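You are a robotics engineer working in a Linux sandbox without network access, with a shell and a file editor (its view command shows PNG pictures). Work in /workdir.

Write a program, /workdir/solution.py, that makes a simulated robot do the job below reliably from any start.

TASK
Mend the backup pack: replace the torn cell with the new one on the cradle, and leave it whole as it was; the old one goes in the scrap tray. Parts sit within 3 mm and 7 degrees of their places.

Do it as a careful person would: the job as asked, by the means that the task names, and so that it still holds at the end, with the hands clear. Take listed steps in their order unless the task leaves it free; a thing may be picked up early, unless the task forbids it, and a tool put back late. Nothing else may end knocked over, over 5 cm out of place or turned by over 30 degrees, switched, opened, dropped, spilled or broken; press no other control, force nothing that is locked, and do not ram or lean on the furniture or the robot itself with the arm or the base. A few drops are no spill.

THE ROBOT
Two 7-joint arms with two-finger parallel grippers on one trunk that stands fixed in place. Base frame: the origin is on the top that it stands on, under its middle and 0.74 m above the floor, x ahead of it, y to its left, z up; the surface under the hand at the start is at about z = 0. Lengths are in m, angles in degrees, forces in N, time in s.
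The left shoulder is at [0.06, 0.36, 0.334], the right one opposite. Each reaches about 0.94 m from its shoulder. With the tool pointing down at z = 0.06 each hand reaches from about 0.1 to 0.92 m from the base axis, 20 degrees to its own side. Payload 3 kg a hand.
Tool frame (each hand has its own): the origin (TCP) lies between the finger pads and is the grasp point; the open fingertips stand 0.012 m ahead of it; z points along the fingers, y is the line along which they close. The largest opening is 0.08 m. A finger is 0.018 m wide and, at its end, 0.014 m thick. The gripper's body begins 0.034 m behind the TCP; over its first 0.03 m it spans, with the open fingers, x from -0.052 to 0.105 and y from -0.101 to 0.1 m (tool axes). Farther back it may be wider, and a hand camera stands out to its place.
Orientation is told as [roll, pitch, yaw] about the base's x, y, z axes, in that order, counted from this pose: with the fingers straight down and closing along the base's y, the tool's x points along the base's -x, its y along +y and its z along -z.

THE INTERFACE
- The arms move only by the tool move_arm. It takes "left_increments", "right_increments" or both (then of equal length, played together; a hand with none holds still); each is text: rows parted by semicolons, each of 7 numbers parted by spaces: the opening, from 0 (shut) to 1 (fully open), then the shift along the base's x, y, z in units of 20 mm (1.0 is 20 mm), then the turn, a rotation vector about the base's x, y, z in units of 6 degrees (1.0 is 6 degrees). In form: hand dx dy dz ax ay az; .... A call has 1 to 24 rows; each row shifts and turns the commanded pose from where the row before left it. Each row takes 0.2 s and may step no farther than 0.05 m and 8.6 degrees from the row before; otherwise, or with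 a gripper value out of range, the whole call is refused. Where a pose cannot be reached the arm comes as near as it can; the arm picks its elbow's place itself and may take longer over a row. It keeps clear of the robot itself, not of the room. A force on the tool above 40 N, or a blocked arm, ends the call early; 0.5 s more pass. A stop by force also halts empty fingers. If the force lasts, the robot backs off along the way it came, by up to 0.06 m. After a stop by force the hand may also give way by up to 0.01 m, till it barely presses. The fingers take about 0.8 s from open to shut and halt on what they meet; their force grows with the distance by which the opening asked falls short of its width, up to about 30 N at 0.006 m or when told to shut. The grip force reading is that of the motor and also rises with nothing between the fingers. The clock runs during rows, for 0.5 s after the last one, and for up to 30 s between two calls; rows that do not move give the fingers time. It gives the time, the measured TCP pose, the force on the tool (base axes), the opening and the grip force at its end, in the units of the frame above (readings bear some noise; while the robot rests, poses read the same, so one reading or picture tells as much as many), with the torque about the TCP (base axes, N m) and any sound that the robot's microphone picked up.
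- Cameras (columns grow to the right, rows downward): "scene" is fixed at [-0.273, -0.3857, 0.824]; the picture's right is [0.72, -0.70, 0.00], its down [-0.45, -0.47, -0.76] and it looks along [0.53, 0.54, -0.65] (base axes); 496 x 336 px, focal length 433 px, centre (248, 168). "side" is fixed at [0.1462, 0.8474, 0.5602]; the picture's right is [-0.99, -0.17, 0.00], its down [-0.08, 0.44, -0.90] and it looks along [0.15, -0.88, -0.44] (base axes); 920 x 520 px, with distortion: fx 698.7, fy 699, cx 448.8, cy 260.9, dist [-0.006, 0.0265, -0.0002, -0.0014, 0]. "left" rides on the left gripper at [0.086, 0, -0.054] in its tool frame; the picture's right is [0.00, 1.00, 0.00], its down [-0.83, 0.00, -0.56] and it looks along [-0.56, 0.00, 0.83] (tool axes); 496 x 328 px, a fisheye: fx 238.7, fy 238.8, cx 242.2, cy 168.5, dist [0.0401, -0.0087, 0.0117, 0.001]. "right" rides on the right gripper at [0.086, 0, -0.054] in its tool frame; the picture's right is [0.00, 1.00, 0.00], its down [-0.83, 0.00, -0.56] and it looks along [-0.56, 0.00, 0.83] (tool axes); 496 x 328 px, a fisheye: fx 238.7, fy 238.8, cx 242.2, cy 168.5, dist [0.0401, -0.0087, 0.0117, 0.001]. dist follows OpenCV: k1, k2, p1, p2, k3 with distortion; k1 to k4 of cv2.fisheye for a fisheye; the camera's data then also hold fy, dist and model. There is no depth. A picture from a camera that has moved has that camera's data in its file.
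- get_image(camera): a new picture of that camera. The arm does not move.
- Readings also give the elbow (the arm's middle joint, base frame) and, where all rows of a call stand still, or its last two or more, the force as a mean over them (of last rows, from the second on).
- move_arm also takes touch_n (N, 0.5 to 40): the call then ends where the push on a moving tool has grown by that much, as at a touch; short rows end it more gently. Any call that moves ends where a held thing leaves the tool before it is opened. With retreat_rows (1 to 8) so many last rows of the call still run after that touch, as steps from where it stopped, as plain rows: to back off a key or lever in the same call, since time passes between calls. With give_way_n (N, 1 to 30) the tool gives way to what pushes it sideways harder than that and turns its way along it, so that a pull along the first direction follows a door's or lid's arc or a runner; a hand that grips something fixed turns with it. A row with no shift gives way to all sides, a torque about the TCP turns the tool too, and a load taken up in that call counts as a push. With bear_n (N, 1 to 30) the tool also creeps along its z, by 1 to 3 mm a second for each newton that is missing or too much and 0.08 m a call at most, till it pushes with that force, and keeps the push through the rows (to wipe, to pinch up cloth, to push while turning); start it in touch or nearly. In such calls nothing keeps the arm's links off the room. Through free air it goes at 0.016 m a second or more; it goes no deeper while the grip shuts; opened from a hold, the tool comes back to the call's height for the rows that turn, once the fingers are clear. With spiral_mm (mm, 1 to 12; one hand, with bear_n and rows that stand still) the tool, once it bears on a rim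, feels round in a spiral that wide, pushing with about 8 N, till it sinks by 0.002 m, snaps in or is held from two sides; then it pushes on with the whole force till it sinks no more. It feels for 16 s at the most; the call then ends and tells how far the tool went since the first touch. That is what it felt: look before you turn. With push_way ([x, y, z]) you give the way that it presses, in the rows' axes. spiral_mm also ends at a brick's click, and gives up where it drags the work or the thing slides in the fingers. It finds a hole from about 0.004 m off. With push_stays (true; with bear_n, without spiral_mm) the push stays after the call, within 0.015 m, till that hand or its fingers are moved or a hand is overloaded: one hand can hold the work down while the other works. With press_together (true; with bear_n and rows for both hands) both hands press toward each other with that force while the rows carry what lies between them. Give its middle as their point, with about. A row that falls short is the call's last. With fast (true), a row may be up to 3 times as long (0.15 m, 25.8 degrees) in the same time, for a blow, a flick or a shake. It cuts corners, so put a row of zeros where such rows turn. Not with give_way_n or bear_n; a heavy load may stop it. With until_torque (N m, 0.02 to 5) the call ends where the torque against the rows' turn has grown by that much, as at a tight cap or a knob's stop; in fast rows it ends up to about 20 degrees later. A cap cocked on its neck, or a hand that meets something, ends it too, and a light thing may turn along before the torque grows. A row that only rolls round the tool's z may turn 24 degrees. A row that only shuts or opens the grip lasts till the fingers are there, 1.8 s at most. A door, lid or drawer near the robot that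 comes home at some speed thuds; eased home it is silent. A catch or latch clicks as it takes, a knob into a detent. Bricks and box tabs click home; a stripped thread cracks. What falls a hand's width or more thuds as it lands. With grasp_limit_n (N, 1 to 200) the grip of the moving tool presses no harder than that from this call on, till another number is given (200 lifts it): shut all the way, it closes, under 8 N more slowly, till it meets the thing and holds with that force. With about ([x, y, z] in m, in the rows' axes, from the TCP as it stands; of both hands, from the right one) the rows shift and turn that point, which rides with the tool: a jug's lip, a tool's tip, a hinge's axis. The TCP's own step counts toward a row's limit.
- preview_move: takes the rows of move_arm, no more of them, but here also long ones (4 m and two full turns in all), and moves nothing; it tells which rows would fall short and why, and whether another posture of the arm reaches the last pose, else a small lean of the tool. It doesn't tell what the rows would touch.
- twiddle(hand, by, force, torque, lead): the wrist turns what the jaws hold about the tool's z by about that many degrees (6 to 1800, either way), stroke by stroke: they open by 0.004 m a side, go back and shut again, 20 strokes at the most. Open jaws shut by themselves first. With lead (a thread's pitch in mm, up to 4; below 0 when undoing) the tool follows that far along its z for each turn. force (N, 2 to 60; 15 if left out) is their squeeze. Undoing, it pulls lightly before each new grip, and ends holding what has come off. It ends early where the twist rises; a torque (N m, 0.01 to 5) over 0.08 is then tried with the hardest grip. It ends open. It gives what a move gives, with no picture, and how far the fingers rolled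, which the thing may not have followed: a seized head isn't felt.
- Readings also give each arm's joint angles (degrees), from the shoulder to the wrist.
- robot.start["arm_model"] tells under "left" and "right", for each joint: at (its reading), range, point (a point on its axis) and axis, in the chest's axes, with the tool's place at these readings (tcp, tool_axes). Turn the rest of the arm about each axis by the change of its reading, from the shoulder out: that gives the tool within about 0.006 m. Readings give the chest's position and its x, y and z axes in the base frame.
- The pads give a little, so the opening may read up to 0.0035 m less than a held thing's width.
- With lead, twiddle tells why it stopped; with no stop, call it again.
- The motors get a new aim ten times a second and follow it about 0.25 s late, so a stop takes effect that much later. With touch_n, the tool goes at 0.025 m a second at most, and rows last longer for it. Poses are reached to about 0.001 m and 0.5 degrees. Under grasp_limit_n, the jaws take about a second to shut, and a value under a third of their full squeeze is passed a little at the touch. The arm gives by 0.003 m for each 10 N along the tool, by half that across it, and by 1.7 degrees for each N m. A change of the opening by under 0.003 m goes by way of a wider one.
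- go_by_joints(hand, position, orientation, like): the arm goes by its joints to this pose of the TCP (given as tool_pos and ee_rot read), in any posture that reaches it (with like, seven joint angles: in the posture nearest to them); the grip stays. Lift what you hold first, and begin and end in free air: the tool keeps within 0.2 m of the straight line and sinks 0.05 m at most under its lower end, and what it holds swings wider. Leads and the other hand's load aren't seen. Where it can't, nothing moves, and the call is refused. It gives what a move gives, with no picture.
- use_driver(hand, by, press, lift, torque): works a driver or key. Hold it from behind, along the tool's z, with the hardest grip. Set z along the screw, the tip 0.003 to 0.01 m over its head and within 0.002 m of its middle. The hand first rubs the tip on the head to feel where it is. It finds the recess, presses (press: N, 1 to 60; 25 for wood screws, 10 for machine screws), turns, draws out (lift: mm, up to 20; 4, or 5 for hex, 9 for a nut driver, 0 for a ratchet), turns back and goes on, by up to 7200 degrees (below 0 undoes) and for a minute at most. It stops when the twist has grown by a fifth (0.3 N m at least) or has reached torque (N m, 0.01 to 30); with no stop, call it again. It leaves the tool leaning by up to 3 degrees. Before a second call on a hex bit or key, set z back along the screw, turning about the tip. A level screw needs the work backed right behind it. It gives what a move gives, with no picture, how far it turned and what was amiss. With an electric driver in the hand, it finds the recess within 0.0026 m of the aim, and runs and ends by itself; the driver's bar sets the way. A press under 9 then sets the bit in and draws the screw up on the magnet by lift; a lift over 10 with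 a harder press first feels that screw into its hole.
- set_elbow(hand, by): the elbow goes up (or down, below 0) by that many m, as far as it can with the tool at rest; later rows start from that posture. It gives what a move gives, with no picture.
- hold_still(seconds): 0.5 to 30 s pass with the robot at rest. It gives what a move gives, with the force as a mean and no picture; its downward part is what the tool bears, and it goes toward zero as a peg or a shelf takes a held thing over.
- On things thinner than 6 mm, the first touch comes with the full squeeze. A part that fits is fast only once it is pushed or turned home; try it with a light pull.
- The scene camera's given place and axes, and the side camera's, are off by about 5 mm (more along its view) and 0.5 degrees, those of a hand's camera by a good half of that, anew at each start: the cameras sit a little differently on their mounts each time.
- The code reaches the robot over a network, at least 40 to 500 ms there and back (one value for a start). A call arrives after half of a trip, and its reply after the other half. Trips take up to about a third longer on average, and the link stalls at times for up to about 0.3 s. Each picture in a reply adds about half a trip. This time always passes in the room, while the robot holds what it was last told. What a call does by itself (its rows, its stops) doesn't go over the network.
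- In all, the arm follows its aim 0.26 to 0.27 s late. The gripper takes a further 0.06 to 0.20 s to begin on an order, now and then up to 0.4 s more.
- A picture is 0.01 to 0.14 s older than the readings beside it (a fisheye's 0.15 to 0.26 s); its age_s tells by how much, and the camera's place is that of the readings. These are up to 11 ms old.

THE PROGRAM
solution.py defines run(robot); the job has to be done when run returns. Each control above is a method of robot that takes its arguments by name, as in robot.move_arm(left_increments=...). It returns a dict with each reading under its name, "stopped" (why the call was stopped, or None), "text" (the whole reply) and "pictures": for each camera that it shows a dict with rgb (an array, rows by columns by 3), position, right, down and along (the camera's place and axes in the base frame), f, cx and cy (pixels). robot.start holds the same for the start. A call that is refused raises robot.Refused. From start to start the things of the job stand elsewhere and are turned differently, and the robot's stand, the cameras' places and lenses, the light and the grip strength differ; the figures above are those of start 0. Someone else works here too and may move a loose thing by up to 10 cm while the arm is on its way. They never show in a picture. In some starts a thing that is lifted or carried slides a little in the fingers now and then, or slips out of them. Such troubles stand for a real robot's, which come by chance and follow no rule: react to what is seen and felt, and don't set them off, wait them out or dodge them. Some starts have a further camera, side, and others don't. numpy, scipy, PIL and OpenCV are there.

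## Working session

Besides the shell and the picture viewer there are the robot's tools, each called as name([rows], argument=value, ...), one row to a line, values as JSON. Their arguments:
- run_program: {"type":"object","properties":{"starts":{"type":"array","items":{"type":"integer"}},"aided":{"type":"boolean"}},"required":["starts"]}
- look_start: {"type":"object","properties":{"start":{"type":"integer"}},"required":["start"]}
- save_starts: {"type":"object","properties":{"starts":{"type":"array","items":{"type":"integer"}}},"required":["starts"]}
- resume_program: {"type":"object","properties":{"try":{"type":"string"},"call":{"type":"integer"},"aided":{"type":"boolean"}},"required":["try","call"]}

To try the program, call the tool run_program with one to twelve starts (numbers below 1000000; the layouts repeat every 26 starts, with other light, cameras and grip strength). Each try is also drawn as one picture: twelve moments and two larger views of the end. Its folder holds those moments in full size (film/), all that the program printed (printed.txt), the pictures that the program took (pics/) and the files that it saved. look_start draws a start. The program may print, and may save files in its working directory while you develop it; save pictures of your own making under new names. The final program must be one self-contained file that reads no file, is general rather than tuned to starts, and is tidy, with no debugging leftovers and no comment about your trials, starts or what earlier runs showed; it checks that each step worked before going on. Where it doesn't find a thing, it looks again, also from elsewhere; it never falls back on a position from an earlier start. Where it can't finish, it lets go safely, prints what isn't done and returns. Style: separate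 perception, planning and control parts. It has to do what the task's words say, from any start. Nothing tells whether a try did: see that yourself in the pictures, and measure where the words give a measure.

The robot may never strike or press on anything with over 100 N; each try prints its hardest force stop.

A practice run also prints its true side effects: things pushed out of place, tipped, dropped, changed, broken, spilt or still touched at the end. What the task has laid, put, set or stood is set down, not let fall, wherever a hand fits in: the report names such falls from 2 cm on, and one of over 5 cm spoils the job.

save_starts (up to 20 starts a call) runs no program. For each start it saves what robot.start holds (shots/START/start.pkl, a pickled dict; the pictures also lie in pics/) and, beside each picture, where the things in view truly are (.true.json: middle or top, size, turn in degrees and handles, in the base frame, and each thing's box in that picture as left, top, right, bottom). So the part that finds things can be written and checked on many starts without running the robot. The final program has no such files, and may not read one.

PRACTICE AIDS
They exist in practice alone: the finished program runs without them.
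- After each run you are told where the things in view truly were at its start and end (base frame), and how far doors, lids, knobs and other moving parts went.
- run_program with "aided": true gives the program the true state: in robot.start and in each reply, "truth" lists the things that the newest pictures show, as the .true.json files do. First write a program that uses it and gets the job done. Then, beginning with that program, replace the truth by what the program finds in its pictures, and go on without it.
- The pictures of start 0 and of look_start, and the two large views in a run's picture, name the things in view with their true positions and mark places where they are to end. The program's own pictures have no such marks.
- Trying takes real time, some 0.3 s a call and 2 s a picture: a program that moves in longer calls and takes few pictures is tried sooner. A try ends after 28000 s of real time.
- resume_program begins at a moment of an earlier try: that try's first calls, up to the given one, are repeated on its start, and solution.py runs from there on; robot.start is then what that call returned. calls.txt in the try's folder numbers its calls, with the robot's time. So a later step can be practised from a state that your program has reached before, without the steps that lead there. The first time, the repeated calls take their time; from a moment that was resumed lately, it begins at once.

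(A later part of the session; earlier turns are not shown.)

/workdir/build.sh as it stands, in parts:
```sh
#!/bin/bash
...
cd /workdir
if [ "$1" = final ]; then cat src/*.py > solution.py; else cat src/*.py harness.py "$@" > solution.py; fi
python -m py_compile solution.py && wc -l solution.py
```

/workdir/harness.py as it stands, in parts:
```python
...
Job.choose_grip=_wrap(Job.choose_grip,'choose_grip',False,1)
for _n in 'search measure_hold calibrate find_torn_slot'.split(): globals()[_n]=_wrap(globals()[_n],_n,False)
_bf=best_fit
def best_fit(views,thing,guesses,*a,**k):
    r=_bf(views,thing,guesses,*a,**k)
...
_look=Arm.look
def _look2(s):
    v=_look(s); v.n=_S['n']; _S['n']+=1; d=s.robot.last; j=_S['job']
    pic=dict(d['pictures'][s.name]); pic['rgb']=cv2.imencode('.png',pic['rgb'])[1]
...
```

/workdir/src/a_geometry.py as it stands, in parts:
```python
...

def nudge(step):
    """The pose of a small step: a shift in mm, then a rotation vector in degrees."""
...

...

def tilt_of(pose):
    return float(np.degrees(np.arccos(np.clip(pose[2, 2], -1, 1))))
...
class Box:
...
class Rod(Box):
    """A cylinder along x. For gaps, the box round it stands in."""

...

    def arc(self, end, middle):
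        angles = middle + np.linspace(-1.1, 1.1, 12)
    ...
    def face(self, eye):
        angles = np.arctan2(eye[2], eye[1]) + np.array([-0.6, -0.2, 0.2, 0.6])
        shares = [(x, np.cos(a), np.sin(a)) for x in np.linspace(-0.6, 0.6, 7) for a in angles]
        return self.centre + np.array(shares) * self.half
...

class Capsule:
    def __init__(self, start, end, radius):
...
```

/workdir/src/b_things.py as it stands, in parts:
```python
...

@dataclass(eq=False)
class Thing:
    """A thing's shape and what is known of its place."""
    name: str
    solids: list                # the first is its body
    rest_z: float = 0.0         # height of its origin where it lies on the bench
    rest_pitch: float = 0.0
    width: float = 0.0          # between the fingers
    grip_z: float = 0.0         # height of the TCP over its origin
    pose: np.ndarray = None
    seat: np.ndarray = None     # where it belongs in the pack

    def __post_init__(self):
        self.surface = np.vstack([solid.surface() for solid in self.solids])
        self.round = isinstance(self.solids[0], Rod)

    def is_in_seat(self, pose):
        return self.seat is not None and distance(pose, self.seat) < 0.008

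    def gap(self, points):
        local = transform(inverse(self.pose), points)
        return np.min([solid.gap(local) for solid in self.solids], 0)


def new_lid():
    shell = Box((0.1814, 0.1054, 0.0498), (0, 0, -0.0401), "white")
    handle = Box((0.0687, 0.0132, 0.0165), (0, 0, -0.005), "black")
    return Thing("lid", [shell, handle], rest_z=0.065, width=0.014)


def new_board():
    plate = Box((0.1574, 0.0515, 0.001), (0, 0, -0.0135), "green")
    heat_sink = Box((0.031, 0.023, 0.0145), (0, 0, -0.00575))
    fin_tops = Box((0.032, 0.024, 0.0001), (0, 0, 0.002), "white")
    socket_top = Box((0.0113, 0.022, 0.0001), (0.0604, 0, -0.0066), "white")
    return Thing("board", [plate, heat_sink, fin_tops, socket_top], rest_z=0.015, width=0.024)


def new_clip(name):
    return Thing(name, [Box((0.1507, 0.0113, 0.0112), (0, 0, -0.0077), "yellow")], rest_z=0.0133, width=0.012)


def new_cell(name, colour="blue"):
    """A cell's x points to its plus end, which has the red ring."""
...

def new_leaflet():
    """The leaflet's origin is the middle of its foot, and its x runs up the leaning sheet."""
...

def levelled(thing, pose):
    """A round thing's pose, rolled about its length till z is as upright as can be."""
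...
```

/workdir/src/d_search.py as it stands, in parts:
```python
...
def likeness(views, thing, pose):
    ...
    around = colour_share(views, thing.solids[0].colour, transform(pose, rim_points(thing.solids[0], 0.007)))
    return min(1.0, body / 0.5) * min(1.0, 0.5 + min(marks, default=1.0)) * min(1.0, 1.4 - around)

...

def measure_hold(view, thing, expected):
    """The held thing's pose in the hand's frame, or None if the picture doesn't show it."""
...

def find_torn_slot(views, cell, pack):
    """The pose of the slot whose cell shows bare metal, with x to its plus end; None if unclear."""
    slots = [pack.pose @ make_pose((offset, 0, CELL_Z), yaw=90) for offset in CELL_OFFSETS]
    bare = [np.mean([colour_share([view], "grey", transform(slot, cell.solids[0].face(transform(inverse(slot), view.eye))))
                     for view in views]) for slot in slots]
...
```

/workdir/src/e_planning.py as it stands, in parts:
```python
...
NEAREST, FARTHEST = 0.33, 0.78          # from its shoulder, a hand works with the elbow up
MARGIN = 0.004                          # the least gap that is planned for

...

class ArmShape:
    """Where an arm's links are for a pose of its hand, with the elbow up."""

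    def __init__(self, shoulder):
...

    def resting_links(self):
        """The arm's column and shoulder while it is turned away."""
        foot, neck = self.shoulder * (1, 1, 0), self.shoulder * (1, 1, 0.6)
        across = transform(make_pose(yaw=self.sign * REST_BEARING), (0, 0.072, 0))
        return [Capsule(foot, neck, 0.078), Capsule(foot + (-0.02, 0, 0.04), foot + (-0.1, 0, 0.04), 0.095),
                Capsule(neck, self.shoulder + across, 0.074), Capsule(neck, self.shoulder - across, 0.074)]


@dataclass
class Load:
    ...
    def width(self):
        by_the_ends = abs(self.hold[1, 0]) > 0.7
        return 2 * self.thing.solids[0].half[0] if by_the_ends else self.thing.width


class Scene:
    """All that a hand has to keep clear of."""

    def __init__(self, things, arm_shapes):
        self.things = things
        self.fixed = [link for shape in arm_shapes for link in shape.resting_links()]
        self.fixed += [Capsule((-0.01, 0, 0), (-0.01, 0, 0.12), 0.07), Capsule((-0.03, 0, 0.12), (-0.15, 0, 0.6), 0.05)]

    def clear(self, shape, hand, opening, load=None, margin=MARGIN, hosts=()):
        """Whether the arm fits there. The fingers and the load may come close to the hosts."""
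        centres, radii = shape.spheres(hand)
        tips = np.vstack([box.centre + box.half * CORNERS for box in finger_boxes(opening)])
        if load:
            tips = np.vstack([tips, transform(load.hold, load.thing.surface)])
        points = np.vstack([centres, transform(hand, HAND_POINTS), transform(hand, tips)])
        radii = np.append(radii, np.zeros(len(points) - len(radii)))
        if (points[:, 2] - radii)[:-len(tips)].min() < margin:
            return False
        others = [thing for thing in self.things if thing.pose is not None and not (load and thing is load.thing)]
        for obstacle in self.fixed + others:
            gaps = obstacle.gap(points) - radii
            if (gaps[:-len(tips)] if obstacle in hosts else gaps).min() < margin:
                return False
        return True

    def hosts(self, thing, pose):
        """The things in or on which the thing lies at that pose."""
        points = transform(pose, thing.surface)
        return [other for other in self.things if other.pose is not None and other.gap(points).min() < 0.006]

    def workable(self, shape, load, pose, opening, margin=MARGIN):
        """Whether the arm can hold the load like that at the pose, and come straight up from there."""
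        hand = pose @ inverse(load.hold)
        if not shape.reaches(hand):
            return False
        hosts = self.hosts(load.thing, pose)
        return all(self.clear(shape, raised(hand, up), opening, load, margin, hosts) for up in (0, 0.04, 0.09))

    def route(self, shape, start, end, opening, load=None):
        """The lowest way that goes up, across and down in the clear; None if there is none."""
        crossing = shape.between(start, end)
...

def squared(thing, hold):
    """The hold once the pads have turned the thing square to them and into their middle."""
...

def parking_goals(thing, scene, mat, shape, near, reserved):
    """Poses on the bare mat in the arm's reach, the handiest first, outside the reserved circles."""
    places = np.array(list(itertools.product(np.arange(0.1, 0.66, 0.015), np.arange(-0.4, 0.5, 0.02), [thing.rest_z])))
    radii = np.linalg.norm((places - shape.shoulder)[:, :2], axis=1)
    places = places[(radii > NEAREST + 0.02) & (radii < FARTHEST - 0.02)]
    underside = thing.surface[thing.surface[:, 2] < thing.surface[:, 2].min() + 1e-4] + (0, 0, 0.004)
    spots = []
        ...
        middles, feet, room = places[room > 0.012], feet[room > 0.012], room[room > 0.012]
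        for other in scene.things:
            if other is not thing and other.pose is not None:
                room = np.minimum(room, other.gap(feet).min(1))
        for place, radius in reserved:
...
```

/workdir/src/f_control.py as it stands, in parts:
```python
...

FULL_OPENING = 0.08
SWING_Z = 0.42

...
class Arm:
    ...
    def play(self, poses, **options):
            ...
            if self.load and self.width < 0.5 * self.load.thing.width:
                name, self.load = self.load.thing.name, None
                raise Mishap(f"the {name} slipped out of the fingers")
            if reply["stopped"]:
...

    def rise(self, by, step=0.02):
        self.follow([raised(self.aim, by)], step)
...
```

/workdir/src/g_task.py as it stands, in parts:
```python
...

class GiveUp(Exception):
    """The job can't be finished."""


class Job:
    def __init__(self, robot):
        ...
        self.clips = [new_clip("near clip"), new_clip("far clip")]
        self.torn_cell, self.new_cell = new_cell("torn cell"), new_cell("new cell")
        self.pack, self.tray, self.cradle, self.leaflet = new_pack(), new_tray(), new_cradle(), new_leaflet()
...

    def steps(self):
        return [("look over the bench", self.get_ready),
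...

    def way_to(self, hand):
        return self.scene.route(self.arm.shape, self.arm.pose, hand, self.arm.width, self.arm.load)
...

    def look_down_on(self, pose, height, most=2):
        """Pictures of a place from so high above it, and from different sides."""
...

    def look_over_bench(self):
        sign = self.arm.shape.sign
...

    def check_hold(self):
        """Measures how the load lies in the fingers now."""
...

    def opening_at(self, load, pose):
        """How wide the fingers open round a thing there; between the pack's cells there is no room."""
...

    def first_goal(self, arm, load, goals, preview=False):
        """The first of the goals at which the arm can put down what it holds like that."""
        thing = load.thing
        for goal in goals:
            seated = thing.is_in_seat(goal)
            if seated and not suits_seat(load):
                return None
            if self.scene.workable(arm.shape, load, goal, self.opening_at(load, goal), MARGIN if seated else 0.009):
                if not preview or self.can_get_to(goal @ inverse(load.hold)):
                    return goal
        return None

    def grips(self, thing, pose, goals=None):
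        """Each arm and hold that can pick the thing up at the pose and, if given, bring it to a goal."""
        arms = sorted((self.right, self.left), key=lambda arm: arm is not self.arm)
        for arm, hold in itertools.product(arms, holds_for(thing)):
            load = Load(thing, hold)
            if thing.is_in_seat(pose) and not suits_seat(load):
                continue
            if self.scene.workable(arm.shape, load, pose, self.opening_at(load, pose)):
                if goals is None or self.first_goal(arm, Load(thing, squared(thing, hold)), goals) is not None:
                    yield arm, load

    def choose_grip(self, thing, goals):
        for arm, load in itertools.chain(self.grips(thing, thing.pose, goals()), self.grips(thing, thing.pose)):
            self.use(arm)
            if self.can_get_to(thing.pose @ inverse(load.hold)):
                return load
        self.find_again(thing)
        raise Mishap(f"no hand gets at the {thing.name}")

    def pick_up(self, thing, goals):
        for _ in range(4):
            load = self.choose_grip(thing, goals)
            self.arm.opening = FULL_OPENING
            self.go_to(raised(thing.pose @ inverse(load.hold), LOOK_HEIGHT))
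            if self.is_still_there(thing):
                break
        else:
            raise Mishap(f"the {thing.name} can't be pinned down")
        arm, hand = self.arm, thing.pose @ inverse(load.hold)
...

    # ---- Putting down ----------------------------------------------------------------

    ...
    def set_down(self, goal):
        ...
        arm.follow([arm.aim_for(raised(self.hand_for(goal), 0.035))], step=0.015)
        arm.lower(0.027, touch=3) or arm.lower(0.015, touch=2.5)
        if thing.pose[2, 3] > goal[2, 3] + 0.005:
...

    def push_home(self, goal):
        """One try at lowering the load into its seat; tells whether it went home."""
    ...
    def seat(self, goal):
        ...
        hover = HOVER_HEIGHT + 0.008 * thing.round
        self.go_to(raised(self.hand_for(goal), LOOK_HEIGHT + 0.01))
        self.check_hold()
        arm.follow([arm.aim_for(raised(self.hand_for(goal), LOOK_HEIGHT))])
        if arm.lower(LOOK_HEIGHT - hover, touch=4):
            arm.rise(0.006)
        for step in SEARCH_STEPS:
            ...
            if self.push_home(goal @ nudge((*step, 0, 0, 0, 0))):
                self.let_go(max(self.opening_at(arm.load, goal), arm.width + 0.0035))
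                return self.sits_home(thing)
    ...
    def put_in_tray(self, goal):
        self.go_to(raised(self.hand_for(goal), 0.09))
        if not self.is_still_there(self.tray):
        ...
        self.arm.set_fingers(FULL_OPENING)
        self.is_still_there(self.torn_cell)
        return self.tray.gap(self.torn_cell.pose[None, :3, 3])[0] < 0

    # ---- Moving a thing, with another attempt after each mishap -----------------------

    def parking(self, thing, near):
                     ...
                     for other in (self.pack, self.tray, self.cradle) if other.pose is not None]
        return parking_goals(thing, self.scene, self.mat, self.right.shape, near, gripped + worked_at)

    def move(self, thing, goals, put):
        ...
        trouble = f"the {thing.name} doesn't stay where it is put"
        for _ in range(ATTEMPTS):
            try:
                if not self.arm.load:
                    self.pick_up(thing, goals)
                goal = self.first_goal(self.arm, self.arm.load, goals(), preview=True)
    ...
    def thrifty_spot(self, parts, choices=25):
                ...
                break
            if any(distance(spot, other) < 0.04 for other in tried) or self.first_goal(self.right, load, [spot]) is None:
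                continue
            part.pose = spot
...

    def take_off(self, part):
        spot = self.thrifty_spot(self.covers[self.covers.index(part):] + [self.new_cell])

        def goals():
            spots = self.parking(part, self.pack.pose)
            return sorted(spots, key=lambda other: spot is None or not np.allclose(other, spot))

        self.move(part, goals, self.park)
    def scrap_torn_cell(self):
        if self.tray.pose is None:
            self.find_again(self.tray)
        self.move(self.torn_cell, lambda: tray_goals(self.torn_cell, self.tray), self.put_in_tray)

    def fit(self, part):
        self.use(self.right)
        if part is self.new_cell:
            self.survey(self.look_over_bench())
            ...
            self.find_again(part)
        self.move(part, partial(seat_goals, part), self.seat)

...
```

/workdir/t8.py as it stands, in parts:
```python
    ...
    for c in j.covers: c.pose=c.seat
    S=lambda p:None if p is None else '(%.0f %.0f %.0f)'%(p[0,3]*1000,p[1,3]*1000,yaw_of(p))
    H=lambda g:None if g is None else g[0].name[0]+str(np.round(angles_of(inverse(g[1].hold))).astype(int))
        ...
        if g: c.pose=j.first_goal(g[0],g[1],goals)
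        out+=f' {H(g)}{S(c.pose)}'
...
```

```bash
cd /workdir && cp -r src src_v1 && cat > ed.py <<'E'
import re
def sub(f,a,b,n=1):
    p='/workdir/src/'+[x for x in __import__('os').listdir('/workdir/src') if x.startswith(f)][0] if len(f)==1 else f
    s=open(p).read(); assert s.count(a)>=1,('missing',f,a[:60]); assert n==0 or s.count(a)==n,('count',s.count(a),a[:60]); open(p,'w').write(s.replace(a,b))
def block(f,start,end,new):
    p='/workdir/src/'+[x for x in __import__('os').listdir('/workdir/src') if x.startswith(f)][0] if len(f)==1 else f
    s=open(p).read(); assert s.count(start)==1,('start',s.count(start),start); i=s.index(start); j=len(s) if end is None else s.index(end,i+1); open(p,'w').write(s[:i]+new+s[j:])
E
python - <<'E'
from ed import *
sub('a','''    """A cylinder along x. For gaps, the box round it stands in."""''','''    """A cylinder along x."""''')
sub('a','''    def arc(self, end, middle):''','''    def gap(self, points):
        x, y, z = np.moveaxis(points - self.centre, -1, 0)
        along, across = np.abs(x) - self.half[0], np.hypot(y, z) - self.half[1]
        return np.hypot(np.maximum(along, 0), np.maximum(across, 0)) + np.minimum(np.maximum(along, across), 0)

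    def arc(self, end, middle):''')
sub('a','for x in np.linspace(-0.6, 0.6, 7) for a in angles]','for x in np.linspace(-0.9, 0.9, 9) for a in angles]')
sub('a','''class Capsule:''','''class Patch(Rod):
    """A stretch of a rod that has another colour, but no clear edge."""

    def outline(self, eye):
        return (np.zeros((0, 3)),) * 3


class Capsule:''')
block('b','@dataclass(eq=False)','def new_lid','''@dataclass(eq=False)
class Thing:
    """A thing's shape and what is known of its place."""
    name: str
    solids: list                # as it shows in pictures; the first is its body
    hull: list = None           # as it stands in the way, where that differs
    rest_z: float = 0.0         # height of its origin where it lies on the bench
    rest_pitch: float = 0.0
    width: float = 0.0          # between the fingers
    grip_z: float = 0.0         # height of the TCP over its origin
    pose: np.ndarray = None
    seat: np.ndarray = None     # where it belongs in the pack

    def __post_init__(self):
        self.hull = self.hull or self.solids
        self.body = self.solids[0]
        self.round = isinstance(self.body, Rod)
        self.surface = np.vstack([solid.surface() for solid in self.hull])
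        low, high = self.surface.min(0), self.surface.max(0)
        self.bounds = Box(high - low, (low + high) / 2)

    def is_in_seat(self, pose):
        return self.seat is not None and distance(pose, self.seat) < 0.008 and abs(pose[:3, 0] @ self.seat[:3, 0]) > 0.97

    def gap(self, points):
        local = transform(inverse(self.pose), points)
        gaps = self.bounds.gap(local)
        near = gaps < 0.036
        if near.any():
            gaps[near] = np.min([solid.gap(local[near]) for solid in self.hull], 0)
        return gaps


def open_box(length, width, height, wall, floor):
    return [Box((length, width, floor), (0, 0, floor / 2)),
            *[Box((length, wall, height), (0, side * (width - wall) / 2, height / 2)) for side in (-1, 1)],
            *[Box((wall, width, height), (side * (length - wall) / 2, 0, height / 2)) for side in (-1, 1)]]


''')
sub('b','rest_z=0.015, width=0.024)','rest_z=0.015, width=0.024, grip_z=0.002)')
block('b','def new_cell','def new_leaflet','''def new_cell(name, torn=False):
    """A cell's x points to its plus end, which has the red ring."""
    sleeve = Rod(0.0649, 0.0183, (-0.0004, 0, 0), "blue")
    marks = [Band(0.0036, 0.0183, (0.0245, 0, 0), "red")] + [Patch(0.02, 0.0183, colour="grey")] * torn
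    return Thing(name, [sleeve, *marks], [sleeve], rest_z=0.0091, width=0.018, grip_z=0.008)


def new_pack():
    """The pack's lower half, with its two rows of posts, its contacts and the strap that it is bolted by."""
    posts = [Box((0.01, 0.054, 0.046), (x, 0, 0.023)) for x in (-0.071, 0.071)]
    contacts = [Box((0.012, 0.004, 0.024), (x, y, 0.012)) for x in CELL_OFFSETS for y in (-CONTACT_X, CONTACT_X)]
    strap = Box((0.23, 0.026, 0.006), (0, 0, 0.003))
    return Thing("pack", [*open_box(0.182, 0.106, 0.019, 0.007, 0.008), *posts, *contacts, strap])


def new_tray():
    outside = Box((0.118, 0.108, 0.025), (0, 0, 0.0125), "red")
    return Thing("scrap tray", [outside], open_box(0.12, 0.11, 0.025, 0.005, TRAY_FLOOR_Z))


def new_cradle():
    """The cradle is known by its plate with the cell that lies on it."""
    plate = Box((0.08, 0.06, 0.008), (0, 0, 0.004), "white")
    pegs = [Box((0.007, 0.003, 0.015), (x, y, 0.0075)) for x in (-0.023, 0.023) for y in (-0.0115, 0.0115)]
    return Thing("cradle", [plate, Rod(0.0649, 0.0183, (0, 0, CELL_Z), "blue")], [plate, *pegs])


''')
for f in 'deg': 
    try: sub(f,'thing.solids[0]','thing.body',0)
    except AssertionError: pass
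sub('d','min(1.0, body / 0.5)','min(1.0, body / 0.4)')
block('d','def best_fit','def measure_hold','''def best_fit(views, thing, guesses, slack, reaches=(8, 4, 2), taken=()):
    """The pose that suits the pictures best, from any of the guesses and not where one of the taken things is."""
    slack = np.multiply(slack, (1, 1, 1, not thing.round, 1, 1))
    best, best_merit = None, 0.33
    for guess in guesses:
        fit = fit_outline(views, thing.solids, guess, slack, reaches)
        if fit.count >= 25 and fit.share > best_merit and not any(lies_in(thing, fit.pose, other) for other in taken):
            merit = fit.share * likeness(views, thing, fit.pose)
            if merit > best_merit + 0.03:
                best, best_merit = fit.pose, merit
    return best


def search(views, thing, heights, slack=LYING, around=None, taken=()):
    """Seeks a thing near a place, or on the whole bench; None if it isn't there."""
    low, high = ((0.0, -0.5), (0.8, 0.6)) if around is None else (around[:2, 3] - 0.25, around[:2, 3] + 0.25)
    guesses = [pose for z in heights for pose in candidates(views, thing, z, low, high, 4 + len(taken))]
    two_ended = any(abs(solid.centre[0]) > 0.01 for solid in thing.solids[1:])
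    if two_ended:
        guesses += [pose @ make_pose(yaw=180) for pose in guesses]
    pose = best_fit(views, thing, guesses, slack, taken=taken)
    if pose is not None and not two_ended and thing.pose is not None and pose[:3, 0] @ thing.pose[:3, 0] < 0:
        pose = pose @ make_pose(yaw=180)
    return pose


''')
sub('b','def levelled','''def lies_in(thing, pose, other):
    """Whether the middle of the thing's body, at that pose, is inside the other's."""
    return other.body.gap(transform(inverse(other.pose) @ pose, thing.body.centre)) < 0


def levelled''')
sub('d','cell.solids[0].face','cell.solids[-1].face')
# planning
block('e','    def resting_links','@dataclass','''    def resting_links(self):
        """The arm's foot, column and shoulder while it is turned away."""
        foot, neck = self.shoulder * (1, 1, 0), self.shoulder * (1, 1, 0.6)
        across = transform(make_pose(yaw=self.sign * REST_BEARING), (0, 0.072, 0))
        return [Capsule(foot + (0, 0, 0.06), foot + (-0.1, 0, 0.06), 0.096), Capsule(foot, neck, 0.074),
                Capsule(neck, self.shoulder + across, 0.074), Capsule(neck, self.shoulder - across, 0.074)]


''')
sub('e','''

class ArmShape:''','''FINGER_POINTS = np.vstack([box.surface(0.007) for box in finger_boxes(0)[3:]])
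MAST = [Capsule((0, 0, 0), (0, 0, 0.05), 0.062), Capsule((-0.04, 0, 0.08), (-0.08, 0, 0.6), 0.02)]


class ArmShape:''')
block('e','class Scene:','def squared','''class Scene:
    """All that a hand has to keep clear of."""

    def __init__(self, things, arm_shapes):
        self.things = things
        self.fixed = [link for shape in arm_shapes for link in shape.resting_links()] + MAST

    def others(self, thing):
        return [other for other in self.things if other is not thing and other.pose is not None]

    def clear(self, shape, hand, opening, load=None, margin=MARGIN, finger_margin=MARGIN, hosts=()):
        """Whether the arm fits there. The load may touch the hosts."""
        centres, radii = shape.spheres(hand)
        finger = FINGER_POINTS + (0, opening / 2, 0)
        groups = [centres, transform(hand, HAND_POINTS), transform(hand, np.vstack([finger, finger * (1, -1, 1)])),
                  transform(hand @ load.hold, load.thing.surface) if load else np.zeros((0, 3))]
        if min((centres[:, 2] - radii).min(), groups[1][:, 2].min()) < margin or groups[2][:, 2].min() < -0.001:
            return False
        points, own = np.vstack(groups), sum(map(len, groups[:3]))
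        needs = np.repeat([margin, margin, finger_margin, margin], [len(group) for group in groups])
        needs[:len(radii)] += radii
        for obstacle in self.others(load and load.thing) + self.fixed:
            count = own if obstacle in hosts else len(points)
            if np.any(obstacle.gap(points[:count]) < needs[:count]):
                return False
        return True

    def hosts(self, thing, pose):
        """The things that the thing lies in, on, against or round at that pose."""
        points, back = transform(pose, thing.surface), inverse(pose)
        touched = [other for other in self.others(thing) + self.fixed if other.gap(points).min() < 0.012]
        return touched + [other for other in self.others(thing)
                          if thing.bounds.gap(transform(back @ other.pose, other.surface)).min() < 0]

    def workable(self, shape, load, pose, opening, margin=MARGIN, finger_margin=MARGIN):
        """Whether the arm can hold the load like that at the pose, and come straight up from there."""
        hand = pose @ inverse(load.hold)
        if not shape.reaches(hand):
            return False
        if load.thing.is_in_seat(pose):
            if not suits_seat(load):
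                return False
            finger_margin = -np.inf
        hosts = self.hosts(load.thing, pose)
        return all(self.clear(shape, raised(hand, up), opening, load, margin, finger_margin, hosts) for up in (0, 0.03, 0.06))

    def routes(self, shape, start, end, opening, load=None):
        """Ways that go up, across and down in the clear, the lowest first. A detour turns the hand in the open."""
        detours = [[]] + [[shifted(pose, (x, y, 0) - pose[:3, 3]) for pose in (start, end)]
                          for x, y in ((0.25, 0.08 * shape.sign), (0.36, 0))]
        lowest = max(start[2, 3], end[2, 3])
        for z, detour in itertools.product(lowest + np.array([0, 0.02, 0.04, 0.06, 0.09, 0.13, 0.2, 0.3]), detours):
            stops = [at_height(pose, z) for pose in (start, *detour, end)]
            poses = [pose for a, b in zip(stops, stops[1:]) for pose in shape.between(a, b)]
            if all(self.clear(shape, raised(pose, -0.012), opening, load, 0.75 * MARGIN) for pose in poses):
                yield stops + [end]


def holds_for(thing):
    """Ways to grip the thing, the plainest first, each as its pose in the hand."""
    if thing.round:
        across, by_the_ends = (0, 180), (90, -90)
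        families = [([0], [0], (0, 10, -10), across), ([0], (8, -8), (0, 10, -10), across),
                    ([0], [0], (22, -22, 35, -35), across), ([0], [0], (0, 12, -12, 24, -24), by_the_ends),
                    ([0], (12, -12, 24, -24), (0, 12, -12), by_the_ends), ((11, -11, 22, -22), [0], [0], across)]
    else:
        families = [([0], (0, 3, -3, 6, -6), [0], (0, 180)), ([0], (0, 6, -6, 15, -15), (0, 20, -20), (0, 180))]
        if thing.width > 2 * thing.body.half[1]:
            families.append(((15, -15, 30, -30, 50, -50), (0, 15, -15), [0], (0, 180)))
    for along, roll, pitch, yaw in itertools.chain(*(itertools.product(*family) for family in families)):
        dip = np.radians(0.006 * abs(pitch) + (0 if thing.round else 0.02 * abs(roll)))  # of the fingers' corners
        yield inverse(make_pose((along / 1000, 0, 0), roll=roll) @ make_pose(pitch=pitch, yaw=yaw)
                      @ make_pose((0, 0, thing.grip_z + dip)))


''')
sub('e','''def parking_goals(thing, scene, mat, shape, near, reserved):
    """Poses on the bare mat in the arm's reach, the handiest first, outside the reserved circles."""
    places = np.array(list(itertools.product(np.arange(0.1, 0.66, 0.015), np.arange(-0.4, 0.5, 0.02), [thing.rest_z])))
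    radii = np.linalg.norm((places - shape.shoulder)[:, :2], axis=1)
    places = places[(radii > NEAREST + 0.02) & (radii < FARTHEST - 0.02)]
''','''def parking_goals(thing, scene, mat, shape, near, reserved):
    """Poses on the bare mat outside the reserved circles, the handiest for that arm first."""
    places = np.array(list(itertools.product(np.arange(0.1, 0.66, 0.015), np.arange(-0.4, 0.5, 0.02), [thing.rest_z])))
''')
block('e','        for other in scene.things:\n            if other is not thing and other.pose is not None:\n                room',None,'''        for other in scene.others(thing):
            room = np.minimum(room, other.gap(feet).min(1))
        for place, radius in reserved:
            room = np.minimum(room, np.linalg.norm(feet[..., :2] - place[:2, 3], axis=-1).min(1) - radius)
        radii = np.linalg.norm((middles - shape.shoulder)[:, :2], axis=1)
        costs = (np.linalg.norm(middles[:, :2] - near[:2, 3], axis=1) + abs(turn) / 900 - 5 * np.minimum(room, 0.035)
                 + 0.5 * ((radii < NEAREST + 0.02) | (radii > FARTHEST - 0.02)))
        spots += [(cost, shifted(turned, middle)) for cost, middle, gap in zip(costs, middles, room) if gap > 0.012]
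    return [pose for _, pose in sorted(spots, key=lambda spot: spot[0])]
''')
E
```

```text
(no output)
```

```bash
cd /workdir && python - <<'E'
from ed import *
sub('f','''                name, self.load = self.load.thing.name, None
                raise Mishap(f"the {name} slipped out of the fingers")''','''                thing, self.load = self.load.thing, None
                thing.pose = flat(thing.pose, thing.rest_z)
                raise Mishap(f"the {thing.name} slipped out of the fingers")''')
sub('f','''    def rise(self''','''    def lower_to(self, z, touch, within=0.001):
        """Goes straight down to that height, trying anew after a touch; tells how far it stayed above it."""
        for _ in range(3):
            if self.pose[2, 3] - z > within:
                self.lower(self.pose[2, 3] - z, touch)
        return self.pose[2, 3] - z

    def rise(self''')
sub('a','''def tilt_of''','''def flat(pose, z):
    return make_pose((*pose[:2, 3], z), yaw=yaw_of(pose))


def tilt_of''')
sub('d','''    two_ended = any(abs(solid.centre[0]) > 0.01 for solid in thing.solids[1:])
    if two_ended:
        guesses += [pose @ make_pose(yaw=180) for pose in guesses]
    pose = best_fit(views, thing, guesses, slack, taken=taken)
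    if pose is not None and not two_ended and thing.pose is not None and pose[:3, 0] @ thing.pose[:3, 0] < 0:
        pose = pose @ make_pose(yaw=180)
''','''    pose = best_fit(views, thing, either_way(thing, guesses), slack, taken=taken)
    if pose is not None and not thing.two_ended and thing.pose is not None and pose[:3, 0] @ thing.pose[:3, 0] < 0:
        pose = pose @ HALF_TURN
''')
sub('d','def search(','''def either_way(thing, poses):
    return poses + [pose @ HALF_TURN for pose in poses if thing.two_ended]


def search(''')
sub('b','''        self.surface = np''','''        self.two_ended = any(abs(solid.centre[0]) > 0.01 for solid in self.solids[1:])
        self.surface = np''')
sub('a','''def nudge(step):''','''HALF_TURN = make_pose(yaw=180)


def nudge(step):''')
sub('g','''

class GiveUp''','''OUTLOOKS = (            # pairs of high poses over the bench: x, y toward the other arm, z, pitch, yaw
    ((0.42, -0.06, 0.36, 30, 0), (0.36, 0.16, 0.35, 32, 15)),
    ((0.45, 0.26, 0.4, 25, 50), (0.27, 0.08, 0.34, 35, 0)),
    ((0.5, -0.28, 0.4, 35, 0), (0.6, 0.0, 0.42, 30, 0)))
FINGER_ROOM = (         # round a thing: the opening beyond its width, and the fingers' gap to its neighbours
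    (0.014, 0.002), (0.005, 0.0005), (0.005, -0.004))


class GiveUp''')
block('g','        self.torn_cell, self.new_cell =','    def steps','''        self.torn_cell, self.new_cell = new_cell("torn cell", torn=True), new_cell("new cell")
        self.cells = [new_cell(f"cell {number + 1}") for number in range(len(CELL_OFFSETS))]
        self.pack, self.tray, self.cradle, self.leaflet = new_pack(), new_tray(), new_cradle(), new_leaflet()
        self.covers = [self.lid, self.board, *self.clips]
        self.scene = Scene([self.leaflet, *self.covers, self.pack, self.tray, self.cradle, self.torn_cell, self.new_cell,
                            *self.cells], [self.right.shape, self.left.shape])
        self.mat = None
        self.blocked = []   # places on the mat where something was in the way

''')
block('g','    def way_to','    def look_down_on','''    def way_to(self, hand, then=()):
        """A way that is clear of the things on the bench, and that the robot says it can take; or None."""
        arm = self.arm
        if distance(arm.aim, arm.pose) > 0.004 or angle_between(arm.aim, arm.pose) > 1.5:
            arm.aim = arm.pose
        ways = self.scene.routes(arm.shape, arm.pose, hand, max(arm.width, arm.opening), arm.load)
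        return next((way for way in itertools.islice(ways, 6) if arm.can_follow([*way, *then])), None)

    def can_get_to(self, hand):
        return self.way_to(raised(hand, LOOK_HEIGHT), then=[hand]) is not None

    def go_to(self, hand):
        arm, way = self.arm, self.way_to(hand)
        if way is None:
            raise Mishap("there is no clear way")
        if not arm.follow(way, step=0.025 if arm.load else 0.035) or distance(arm.pose, hand) > 0.015:
            raise Mishap("the hand fell short of where it was sent")

    # ---- Looking ---------------------------------------------------------------------

    def look_from(self, hands, most=None):
        """Pictures from those of the hand's poses that it can get to."""
        arm, views = self.arm, []
        if not arm.load:
            arm.opening = FULL_OPENING
        for hand in hands:
            if len(views) != most and arm.shape.reaches(hand) and self.scene.clear(
                    arm.shape, hand, max(arm.width, arm.opening), arm.load, 0.015, 0.015):
                with suppress(Mishap):
                    self.go_to(hand)
                    views.append(arm.look())
        return views

''')
block('g','    def look_over_bench','    def check_hold','''    def look_over_bench(self, outlook=OUTLOOKS[0]):
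        sign = self.arm.shape.sign
        return self.look_from([make_pose((x, sign * y, z), 0, pitch, sign * yaw) for x, y, z, pitch, yaw in outlook])

    def survey(self, views):
        """Notes where the things round the pack stand."""
        for thing in (self.leaflet, self.tray, self.cradle):
            pose = search(views, thing, [thing.rest_z])
            if pose is not None:
                thing.pose = pose

    def find_pack(self):
        """Finds the closed pack, and corrects the camera by it; gives the pictures from on high."""
        views = []
        for outlook in OUTLOOKS:
            views += self.look_over_bench(outlook)
            pose = search(views, self.lid, [LID_Z])
            if pose is None:
                continue
            self.lid.pose = pose if pose[1, 0] > 0 else pose @ HALF_TURN
            self.pack.pose = at_height(self.lid.pose, 0)
            learn_white(views, self.lid)
            self.survey(views)
            close = self.look_from([make_pose(pose[:3, 3] + (0, 0, 0.07), 0, pitch, self.arm.shape.sign * yaw)
                                    for pitch, yaw in ((10, 0), (0, 90), (10, 175), (0, 135), (0, 45))], most=3)
            pose = calibrate(close, self.lid) if len(close) > 1 else None
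            if pose is not None:
                self.lid.pose, self.pack.pose = pose, at_height(pose, 0)
                return views
        raise GiveUp("the pack is nowhere to be seen")

    def get_ready(self):
        for arm in (self.left, self.right):
            arm.follow([at_height(arm.aim, SWING_Z)])
        views = []
        for arm in (self.left, self.right):
            self.use(arm)
            views += self.find_pack()
        self.survey(views)
        self.mat = FreeMat(views, self.pack)
        self.lid.seat, self.board.seat = self.lid.pose, raised(self.pack.pose, BOARD_Z)
        for clip, offset in zip(self.clips, CLIP_OFFSETS):
            clip.seat = self.pack.pose @ make_pose((0, offset, CLIP_Z))
        for cell, offset in zip(self.cells, CELL_OFFSETS):
            cell.seat = self.pack.pose @ make_pose((offset, 0, CELL_Z), yaw=90)
        for part in self.covers + self.cells:
            part.pose = part.seat
        for thing in (self.tray, self.cradle):
            if thing.pose is None:
                self.find_again(thing)
        self.new_cell.pose = raised(self.cradle.pose, CELL_Z)
        self.find_again(self.new_cell)

    def lookalikes(self, thing):
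        """The things that it must not be mistaken for. No cell in the scrap tray passes for the new one."""
        return [other for other in self.scene.others(thing)
                if other.body.colour == thing.body.colour or (thing, other) == (self.new_cell, self.tray)]

    def find_again(self, thing):
        """Seeks a thing that may lie anyhow: first near where it was, then on the whole bench."""
        taken = self.lookalikes(thing)
        for outlook in (None, *OUTLOOKS):
            last = search_anyhow(self.look_over_bench(outlook), thing, None, taken) if outlook else thing.pose
            for height in () if last is None else (0.22, 0.17):
                pose = search_anyhow(self.look_down_on(last, height), thing, last, taken)
                if pose is not None:
                    thing.pose = pose
                    return
        raise Mishap(f"the {thing.name} is nowhere to be seen")

    def is_still_there(self, thing):
        """Looks from where the hand is and notes the thing's pose; tells whether that is as thought."""
        known, view, taken = thing.pose, self.arm.look(), self.lookalikes(thing)
        pose = best_fit([view], thing, either_way(thing, [known]), LYING, taken=taken)
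        if pose is not None and distance(pose, known) < 0.006 and angle_between(pose, known) < 6:
            thing.pose = pose
            return True
        self.find_again(thing)
        return False

    def find_torn_cell(self):
        for height in (0.17, 0.2, 0.15):
            views = self.look_down_on(self.pack.pose, height)
            slot = find_torn_slot(views, self.torn_cell, [cell.seat for cell in self.cells]) if views else None
            if slot is not None:
                self.torn_cell.pose = self.torn_cell.seat = self.new_cell.seat = slot
                next(cell for cell in self.cells if cell.is_in_seat(slot)).pose = None
                return
        raise GiveUp("no one cell stands out as torn")

''')
sub('d','def find_torn_slot(views, cell, pack):','def find_torn_slot(views, cell, slots):')
sub('d','''    slots = [pack.pose @ make_pose((offset, 0, CELL_Z), yaw=90) for offset in CELL_OFFSETS]
''','')
sub('d','''def measure_hold(''','''def search_anyhow(views, thing, around, taken):
    """Seeks a thing that may lie askew on top of others."""
    pose = search(views, thing, thing.rest_z + np.array([0, 0.008, 0.026, 0.042]), ANYHOW, around, taken)
    if pose is None:
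        return None
    pose = levelled(thing, pose)
    if pose[2, 3] < thing.rest_z + 0.003 and tilt_of(pose) < 8:
        return fit_outline(views, thing.solids, flat(pose, thing.rest_z), LYING, (4, 2)).pose
    return pose


def measure_hold(''')
sub('d','''    low, high = ((0.0, -0.5), (0.8, 0.6)) if''','''    if not views:
        return None
    low, high = ((0.0, -0.5), (0.8, 0.6)) if''')
block('g','    def opening_at','    # ---- Putting down','''    def first_goal(self, arm, load, goals, preview=False):
        """The first of the goals at which the arm can put down what it holds like that."""
        for goal in goals:
            margin = MARGIN if load.thing.is_in_seat(goal) else 0.009
            if self.scene.workable(arm.shape, load, goal, load.opening_at(goal), margin, 0.002):
                if not preview or self.can_get_to(goal @ inverse(load.hold)):
                    return goal
        return None

    def grips(self, thing, pose, goals=None, room=FINGER_ROOM[0]):
        """Each arm and hold that can pick the thing up at the pose and, if given, bring it to a goal."""
        arms = sorted((self.right, self.left), key=lambda arm: arm is not self.arm)
        for arm, hold in itertools.product(arms, holds_for(thing)):
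            load = Load(thing, hold)
            if self.scene.workable(arm.shape, load, pose, load.opening_at(pose, room[0]), MARGIN, room[1]):
                if goals is None or self.first_goal(arm, Load(thing, squared(thing, hold)), goals) is not None:
                    yield arm, load

    def choose_grip(self, thing, goals):
        """Calls up the arm that gets at the thing best; gives the hold and the opening to come down with."""
        for room, wanted in itertools.product(FINGER_ROOM, (goals, None)):
            for arm, load in self.grips(thing, thing.pose, wanted, room):
                self.use(arm)
                arm.opening = FULL_OPENING
                if self.can_get_to(thing.pose @ inverse(load.hold)):
                    return load, load.opening_at(thing.pose, room[0])
        raise Mishap(f"no hand gets at the {thing.name}")

    def pick_up(self, thing, goals):
        for _ in range(4):
            load, opening = self.choose_grip(thing, goals())
            self.go_to(raised(thing.pose @ inverse(load.hold), LOOK_HEIGHT))
            if self.is_still_there(thing):
                break
        else:
            raise Mishap(f"the {thing.name} can't be pinned down")
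        arm, hand, width = self.arm, thing.pose @ inverse(load.hold), load.width()
        arm.set_fingers(opening)
        arm.follow([arm.aim_for(raised(hand, 0.022))], step=0.015)
        arm.settle(raised(hand, 0.022), tolerance=0.0004 if opening - width < 0.008 else 0.0008)
        if arm.lower_to(hand[2, 3], touch=10) > 0.003:
            raise Mishap(f"the fingers met something on their way to the {thing.name}")
        arm.set_fingers(0)
        if not width - 0.004 < arm.width < width + 0.003:
            self.let_go(opening + 0.003)
            raise Mishap(f"the fingers didn't close on the {thing.name}")
        arm.load = Load(thing, squared(thing, inverse(arm.pose) @ thing.pose))
        arm.rise(0.016, step=0.004)
        arm.rise(0.03, step=0.015)
        self.check_hold()

''')
sub('e','''if by_the_ends else self.thing.width
''','''if by_the_ends else self.thing.width

    def opening_at(self, pose, extra=0.014):
        """How wide the fingers open round the thing there; between the pack's cells there is no room."""
        cramped = self.thing.round and self.thing.is_in_seat(pose)
        return min(FULL_OPENING, self.width() + (0.0008 if cramped else extra))
''')
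sub('f','FULL_OPENING = 0.08\n','')
sub('e','MARGIN = 0.004 ','FULL_OPENING = 0.08\nMARGIN = 0.004 ')
block('g','        arm.lower(0.027, touch=3) or','    def push_home','''        if arm.lower_to(self.hand_for(goal)[2, 3] + 0.007, touch=3.5, within=0.003) > 0.003:
            self.blocked.append((goal, 0.02))
            raise Mishap(f"something is in the way of the {thing.name}")
        arm.lower(0.017, touch=2.5)
        arm.lower_to(self.hand_for(goal)[2, 3], touch=3, within=0.003)
        resting = flat(thing.pose, goal[2, 3])
        self.let_go(arm.width + 0.014)
        thing.pose = resting

''')
sub('g','''        if arm.lower(LOOK_HEIGHT - hover, touch=4):
''','''        if arm.lower_to(self.hand_for(goal)[2, 3] + hover, touch=4, within=0.003) > 0.003:
''')
sub('g','max(self.opening_at(arm.load, goal), arm','max(arm.load.opening_at(goal), arm')
sub('g','''        self.is_still_there(self.torn_cell)
        return self.tray.gap(self.torn_cell.pose[None, :3, 3])[0] < 0
''','''        self.is_still_there(self.torn_cell)
        self.is_still_there(self.tray)
        return lies_in(self.torn_cell, self.torn_cell.pose, self.tray) and tilt_of(self.torn_cell.pose) < 8
''')
sub('g','self.hand_for(goal), 0.09))','self.hand_for(goal), LOOK_HEIGHT + 0.01))')
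sub('g','self.right.shape, near, gripped + worked_at)','self.right.shape, near, gripped + worked_at + self.blocked)')
sub('g','''        for _ in range(ATTEMPTS):
            try:
                if not self.arm.load:
''','''        for attempt in range(ATTEMPTS):
            try:
                if not self.arm.load:
                    if attempt:
                        self.find_again(thing)
''')
sub('g','''            if any(distance(spot, other) < 0.04 for other in tried) or self.first_goal(self.right, load, [spot]) is None:
''','''            if (any(distance(spot, other) < 0.04 for other in tried)
                    or all(self.first_goal(arm, load, [spot]) is None for arm in (self.right, self.left))):
''')
sub('g','''    def take_off(self, part):
''','''    def take_off(self, part):
        if part.two_ended:  # it has to go back the same way round
            self.find_again(part)
            if part.pose[:3, 0] @ part.seat[:3, 0] < 0:
                part.seat = part.seat @ HALF_TURN
            part.pose = part.seat
''')
sub('g','''        if self.tray.pose is None:
            self.find_again(self.tray)
''','')
block('g','        self.use(self.right)\n        if part is self.new_cell','        self.move(part, partial','')
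sub('harness.py',"'search measure_hold","'search_anyhow search measure_hold")
sub('harness.py',"def _look2(s):","def _look2(s):\n    _S['arm']=s")
E
./build.sh; cat > t11.py <<'E'
# offline whole plan on recorded overviews
from dev import *
import time
S=lambda p:None if p is None else '(%.0f %.0f %.0f)'%(p[0,3]*1000,p[1,3]*1000,yaw_of(p))
H=lambda g:None if g is None else g[0].name[0]+str(np.round(angles_of(inverse(g[1].hold))).astype(int)).replace('  ',' ').replace('  ',' ')
for run in sys.argv[1:]:
    j,v=mkjob(run,10); j.arm=j.right
    hi=[k for k in range(10) if rv(run,k).hand[2,3]>.3]; vs=[rv(run,k,rv(run,k+3-(k-1 in hi)).camera) for k in hi]; j.mat=FreeMat(vs,j.pack)
    for c,o in zip(j.cells,CELL_OFFSETS): c.pose=c.seat=j.pack.pose@make_pose((o,0,CELL_Z),yaw=-90)
    n=j.new_cell; n.pose=raised(j.cradle.pose,CELL_Z)
    out=run[-7:]; t=time.time()
    for c in j.covers:
        sp=j.thrifty_spot(j.covers[j.covers.index(c):]+[j.new_cell]); out+='!'*(sp is None); goals=j.parking(c,j.pack.pose) if sp is None else [sp]; g=next(j.grips(c,c.pose,goals),None)
        if g: c.pose=j.first_goal(g[0],g[1],goals)
        out+=f' {H(g)}{S(c.pose)}'
    j.torn_cell.pose=j.torn_cell.seat=j.cells[1].seat; j.cells[1].pose=None
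    out+=' torn'+str(H(next(j.grips(j.torn_cell,j.torn_cell.pose,tray_goals(j.torn_cell,j.tray)),None))); j.torn_cell.pose=None
    for fl in(0,180):
        n.seat=j.torn_cell.seat@make_pose(yaw=fl); out+=' new'+str(H(next(j.grips(n,n.pose,seat_goals(n)),None)))
    print(out,'any',H(next(j.grips(n,n.pose),None)),'%.1fs'%(time.time()-t))
E
python t11.py 010_start{1,2,3,4,5,6,7,8}
```

```text
1565 solution.py
_start1 r[0 0 0](175 -20 90) r[0 0 0](175 200 90) r[0 0 0](385 200 90) r[0 0 0](100 200 90) tornl[0 0 0] newr[0 0 0] newr[0 0 0] any r[0 0 0] 4.5s
_start2 r[0 0 0](295 260 90) r[0 0 0](175 0 90) r[0 0 0](370 -180 90) r[0 0 0](445 -200 90) tornl[0 0 0] newr[0 0 0] newr[0 0 0] any r[0 0 0] 3.8s
_start3 r[0 0 0](130 100 90) r[0 0 0](445 220 90) r[0 0 0](235 240 90) r[0 0 0](535 220 90) tornl[0 0 0] newr[0 0 0] newr[0 0 0] any r[0 0 0] 5.1s
_start4 r[0 0 0](340 220 90) r[0 0 0](175 -20 90) r[0 0 0](415 -280 90) r[0 0 0](190 100 0) tornl[0 0 0] newr[0 0 0] newr[0 0 0] any r[0 0 0] 5.3s
_start5 r[0 0 0](310 260 90) r[0 0 0](175 20 90) r[0 0 0](160 140 30) r[0 0 0](475 260 60) tornl[0 0 0] newNone newNone any r[ 0 0 90] 6.3s
_start6 r[0 0 0](295 260 90) r[0 0 0](175 20 90) r[0 0 0](460 280 60) r[0 0 0](130 120 -150) tornl[0 0 0] newNone newNone any r[ 0 0 90] 6.9s
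_start7 r[0 0 0](355 320 90) r[0 0 0](235 40 90) r[0 0 0](400 -140 90) r[0 0 0](175 40 90) tornr[0 0 0] newr[0 0 0] newr[0 0 0] any r[0 0 0] 4.4s
_start8 r[0 0 0](175 20 91) r[0 0 0](355 260 91) r[0 0 0](280 220 91) r[-6 0 0](415 -300 1) tornr[ 0 10 0] newr[0 0 0] newNone any r[0 0 0] 5.2s
```

```bash
cd /workdir && python - <<'E'
from ed import *
sub('e','''                 + 0.5 * ((radii''','''                 - 2 * np.minimum(np.min([link.gap(middles) for link in scene.fixed], 0), 0.14)
                 + 0.5 * ((radii''')
E
./build.sh
cat > ev.sh <<'E'
#!/bin/bash
# ev.sh runprefix : unusual events
for d in /workdir/runs/$1*; do echo "== $(basename $d)"; grep -E "\*\*|!!|is_still_there -> False|push_home -> False|sits_home -> False|measure_hold.*None|Error" $d/log.txt | grep -vE "TOUCH$|\*\* heard: (pop|snap)$|TOUCH \| heard: snap$" | sed -E 's/ +/ /g; s/ r\[[^]]*\]//; s/; the commanded pose is now the measured one//' | cut -c1-${3:-170} | head -${2:-6}; done
E
chmod +x ev.sh
```

```text
1566 solution.py
```

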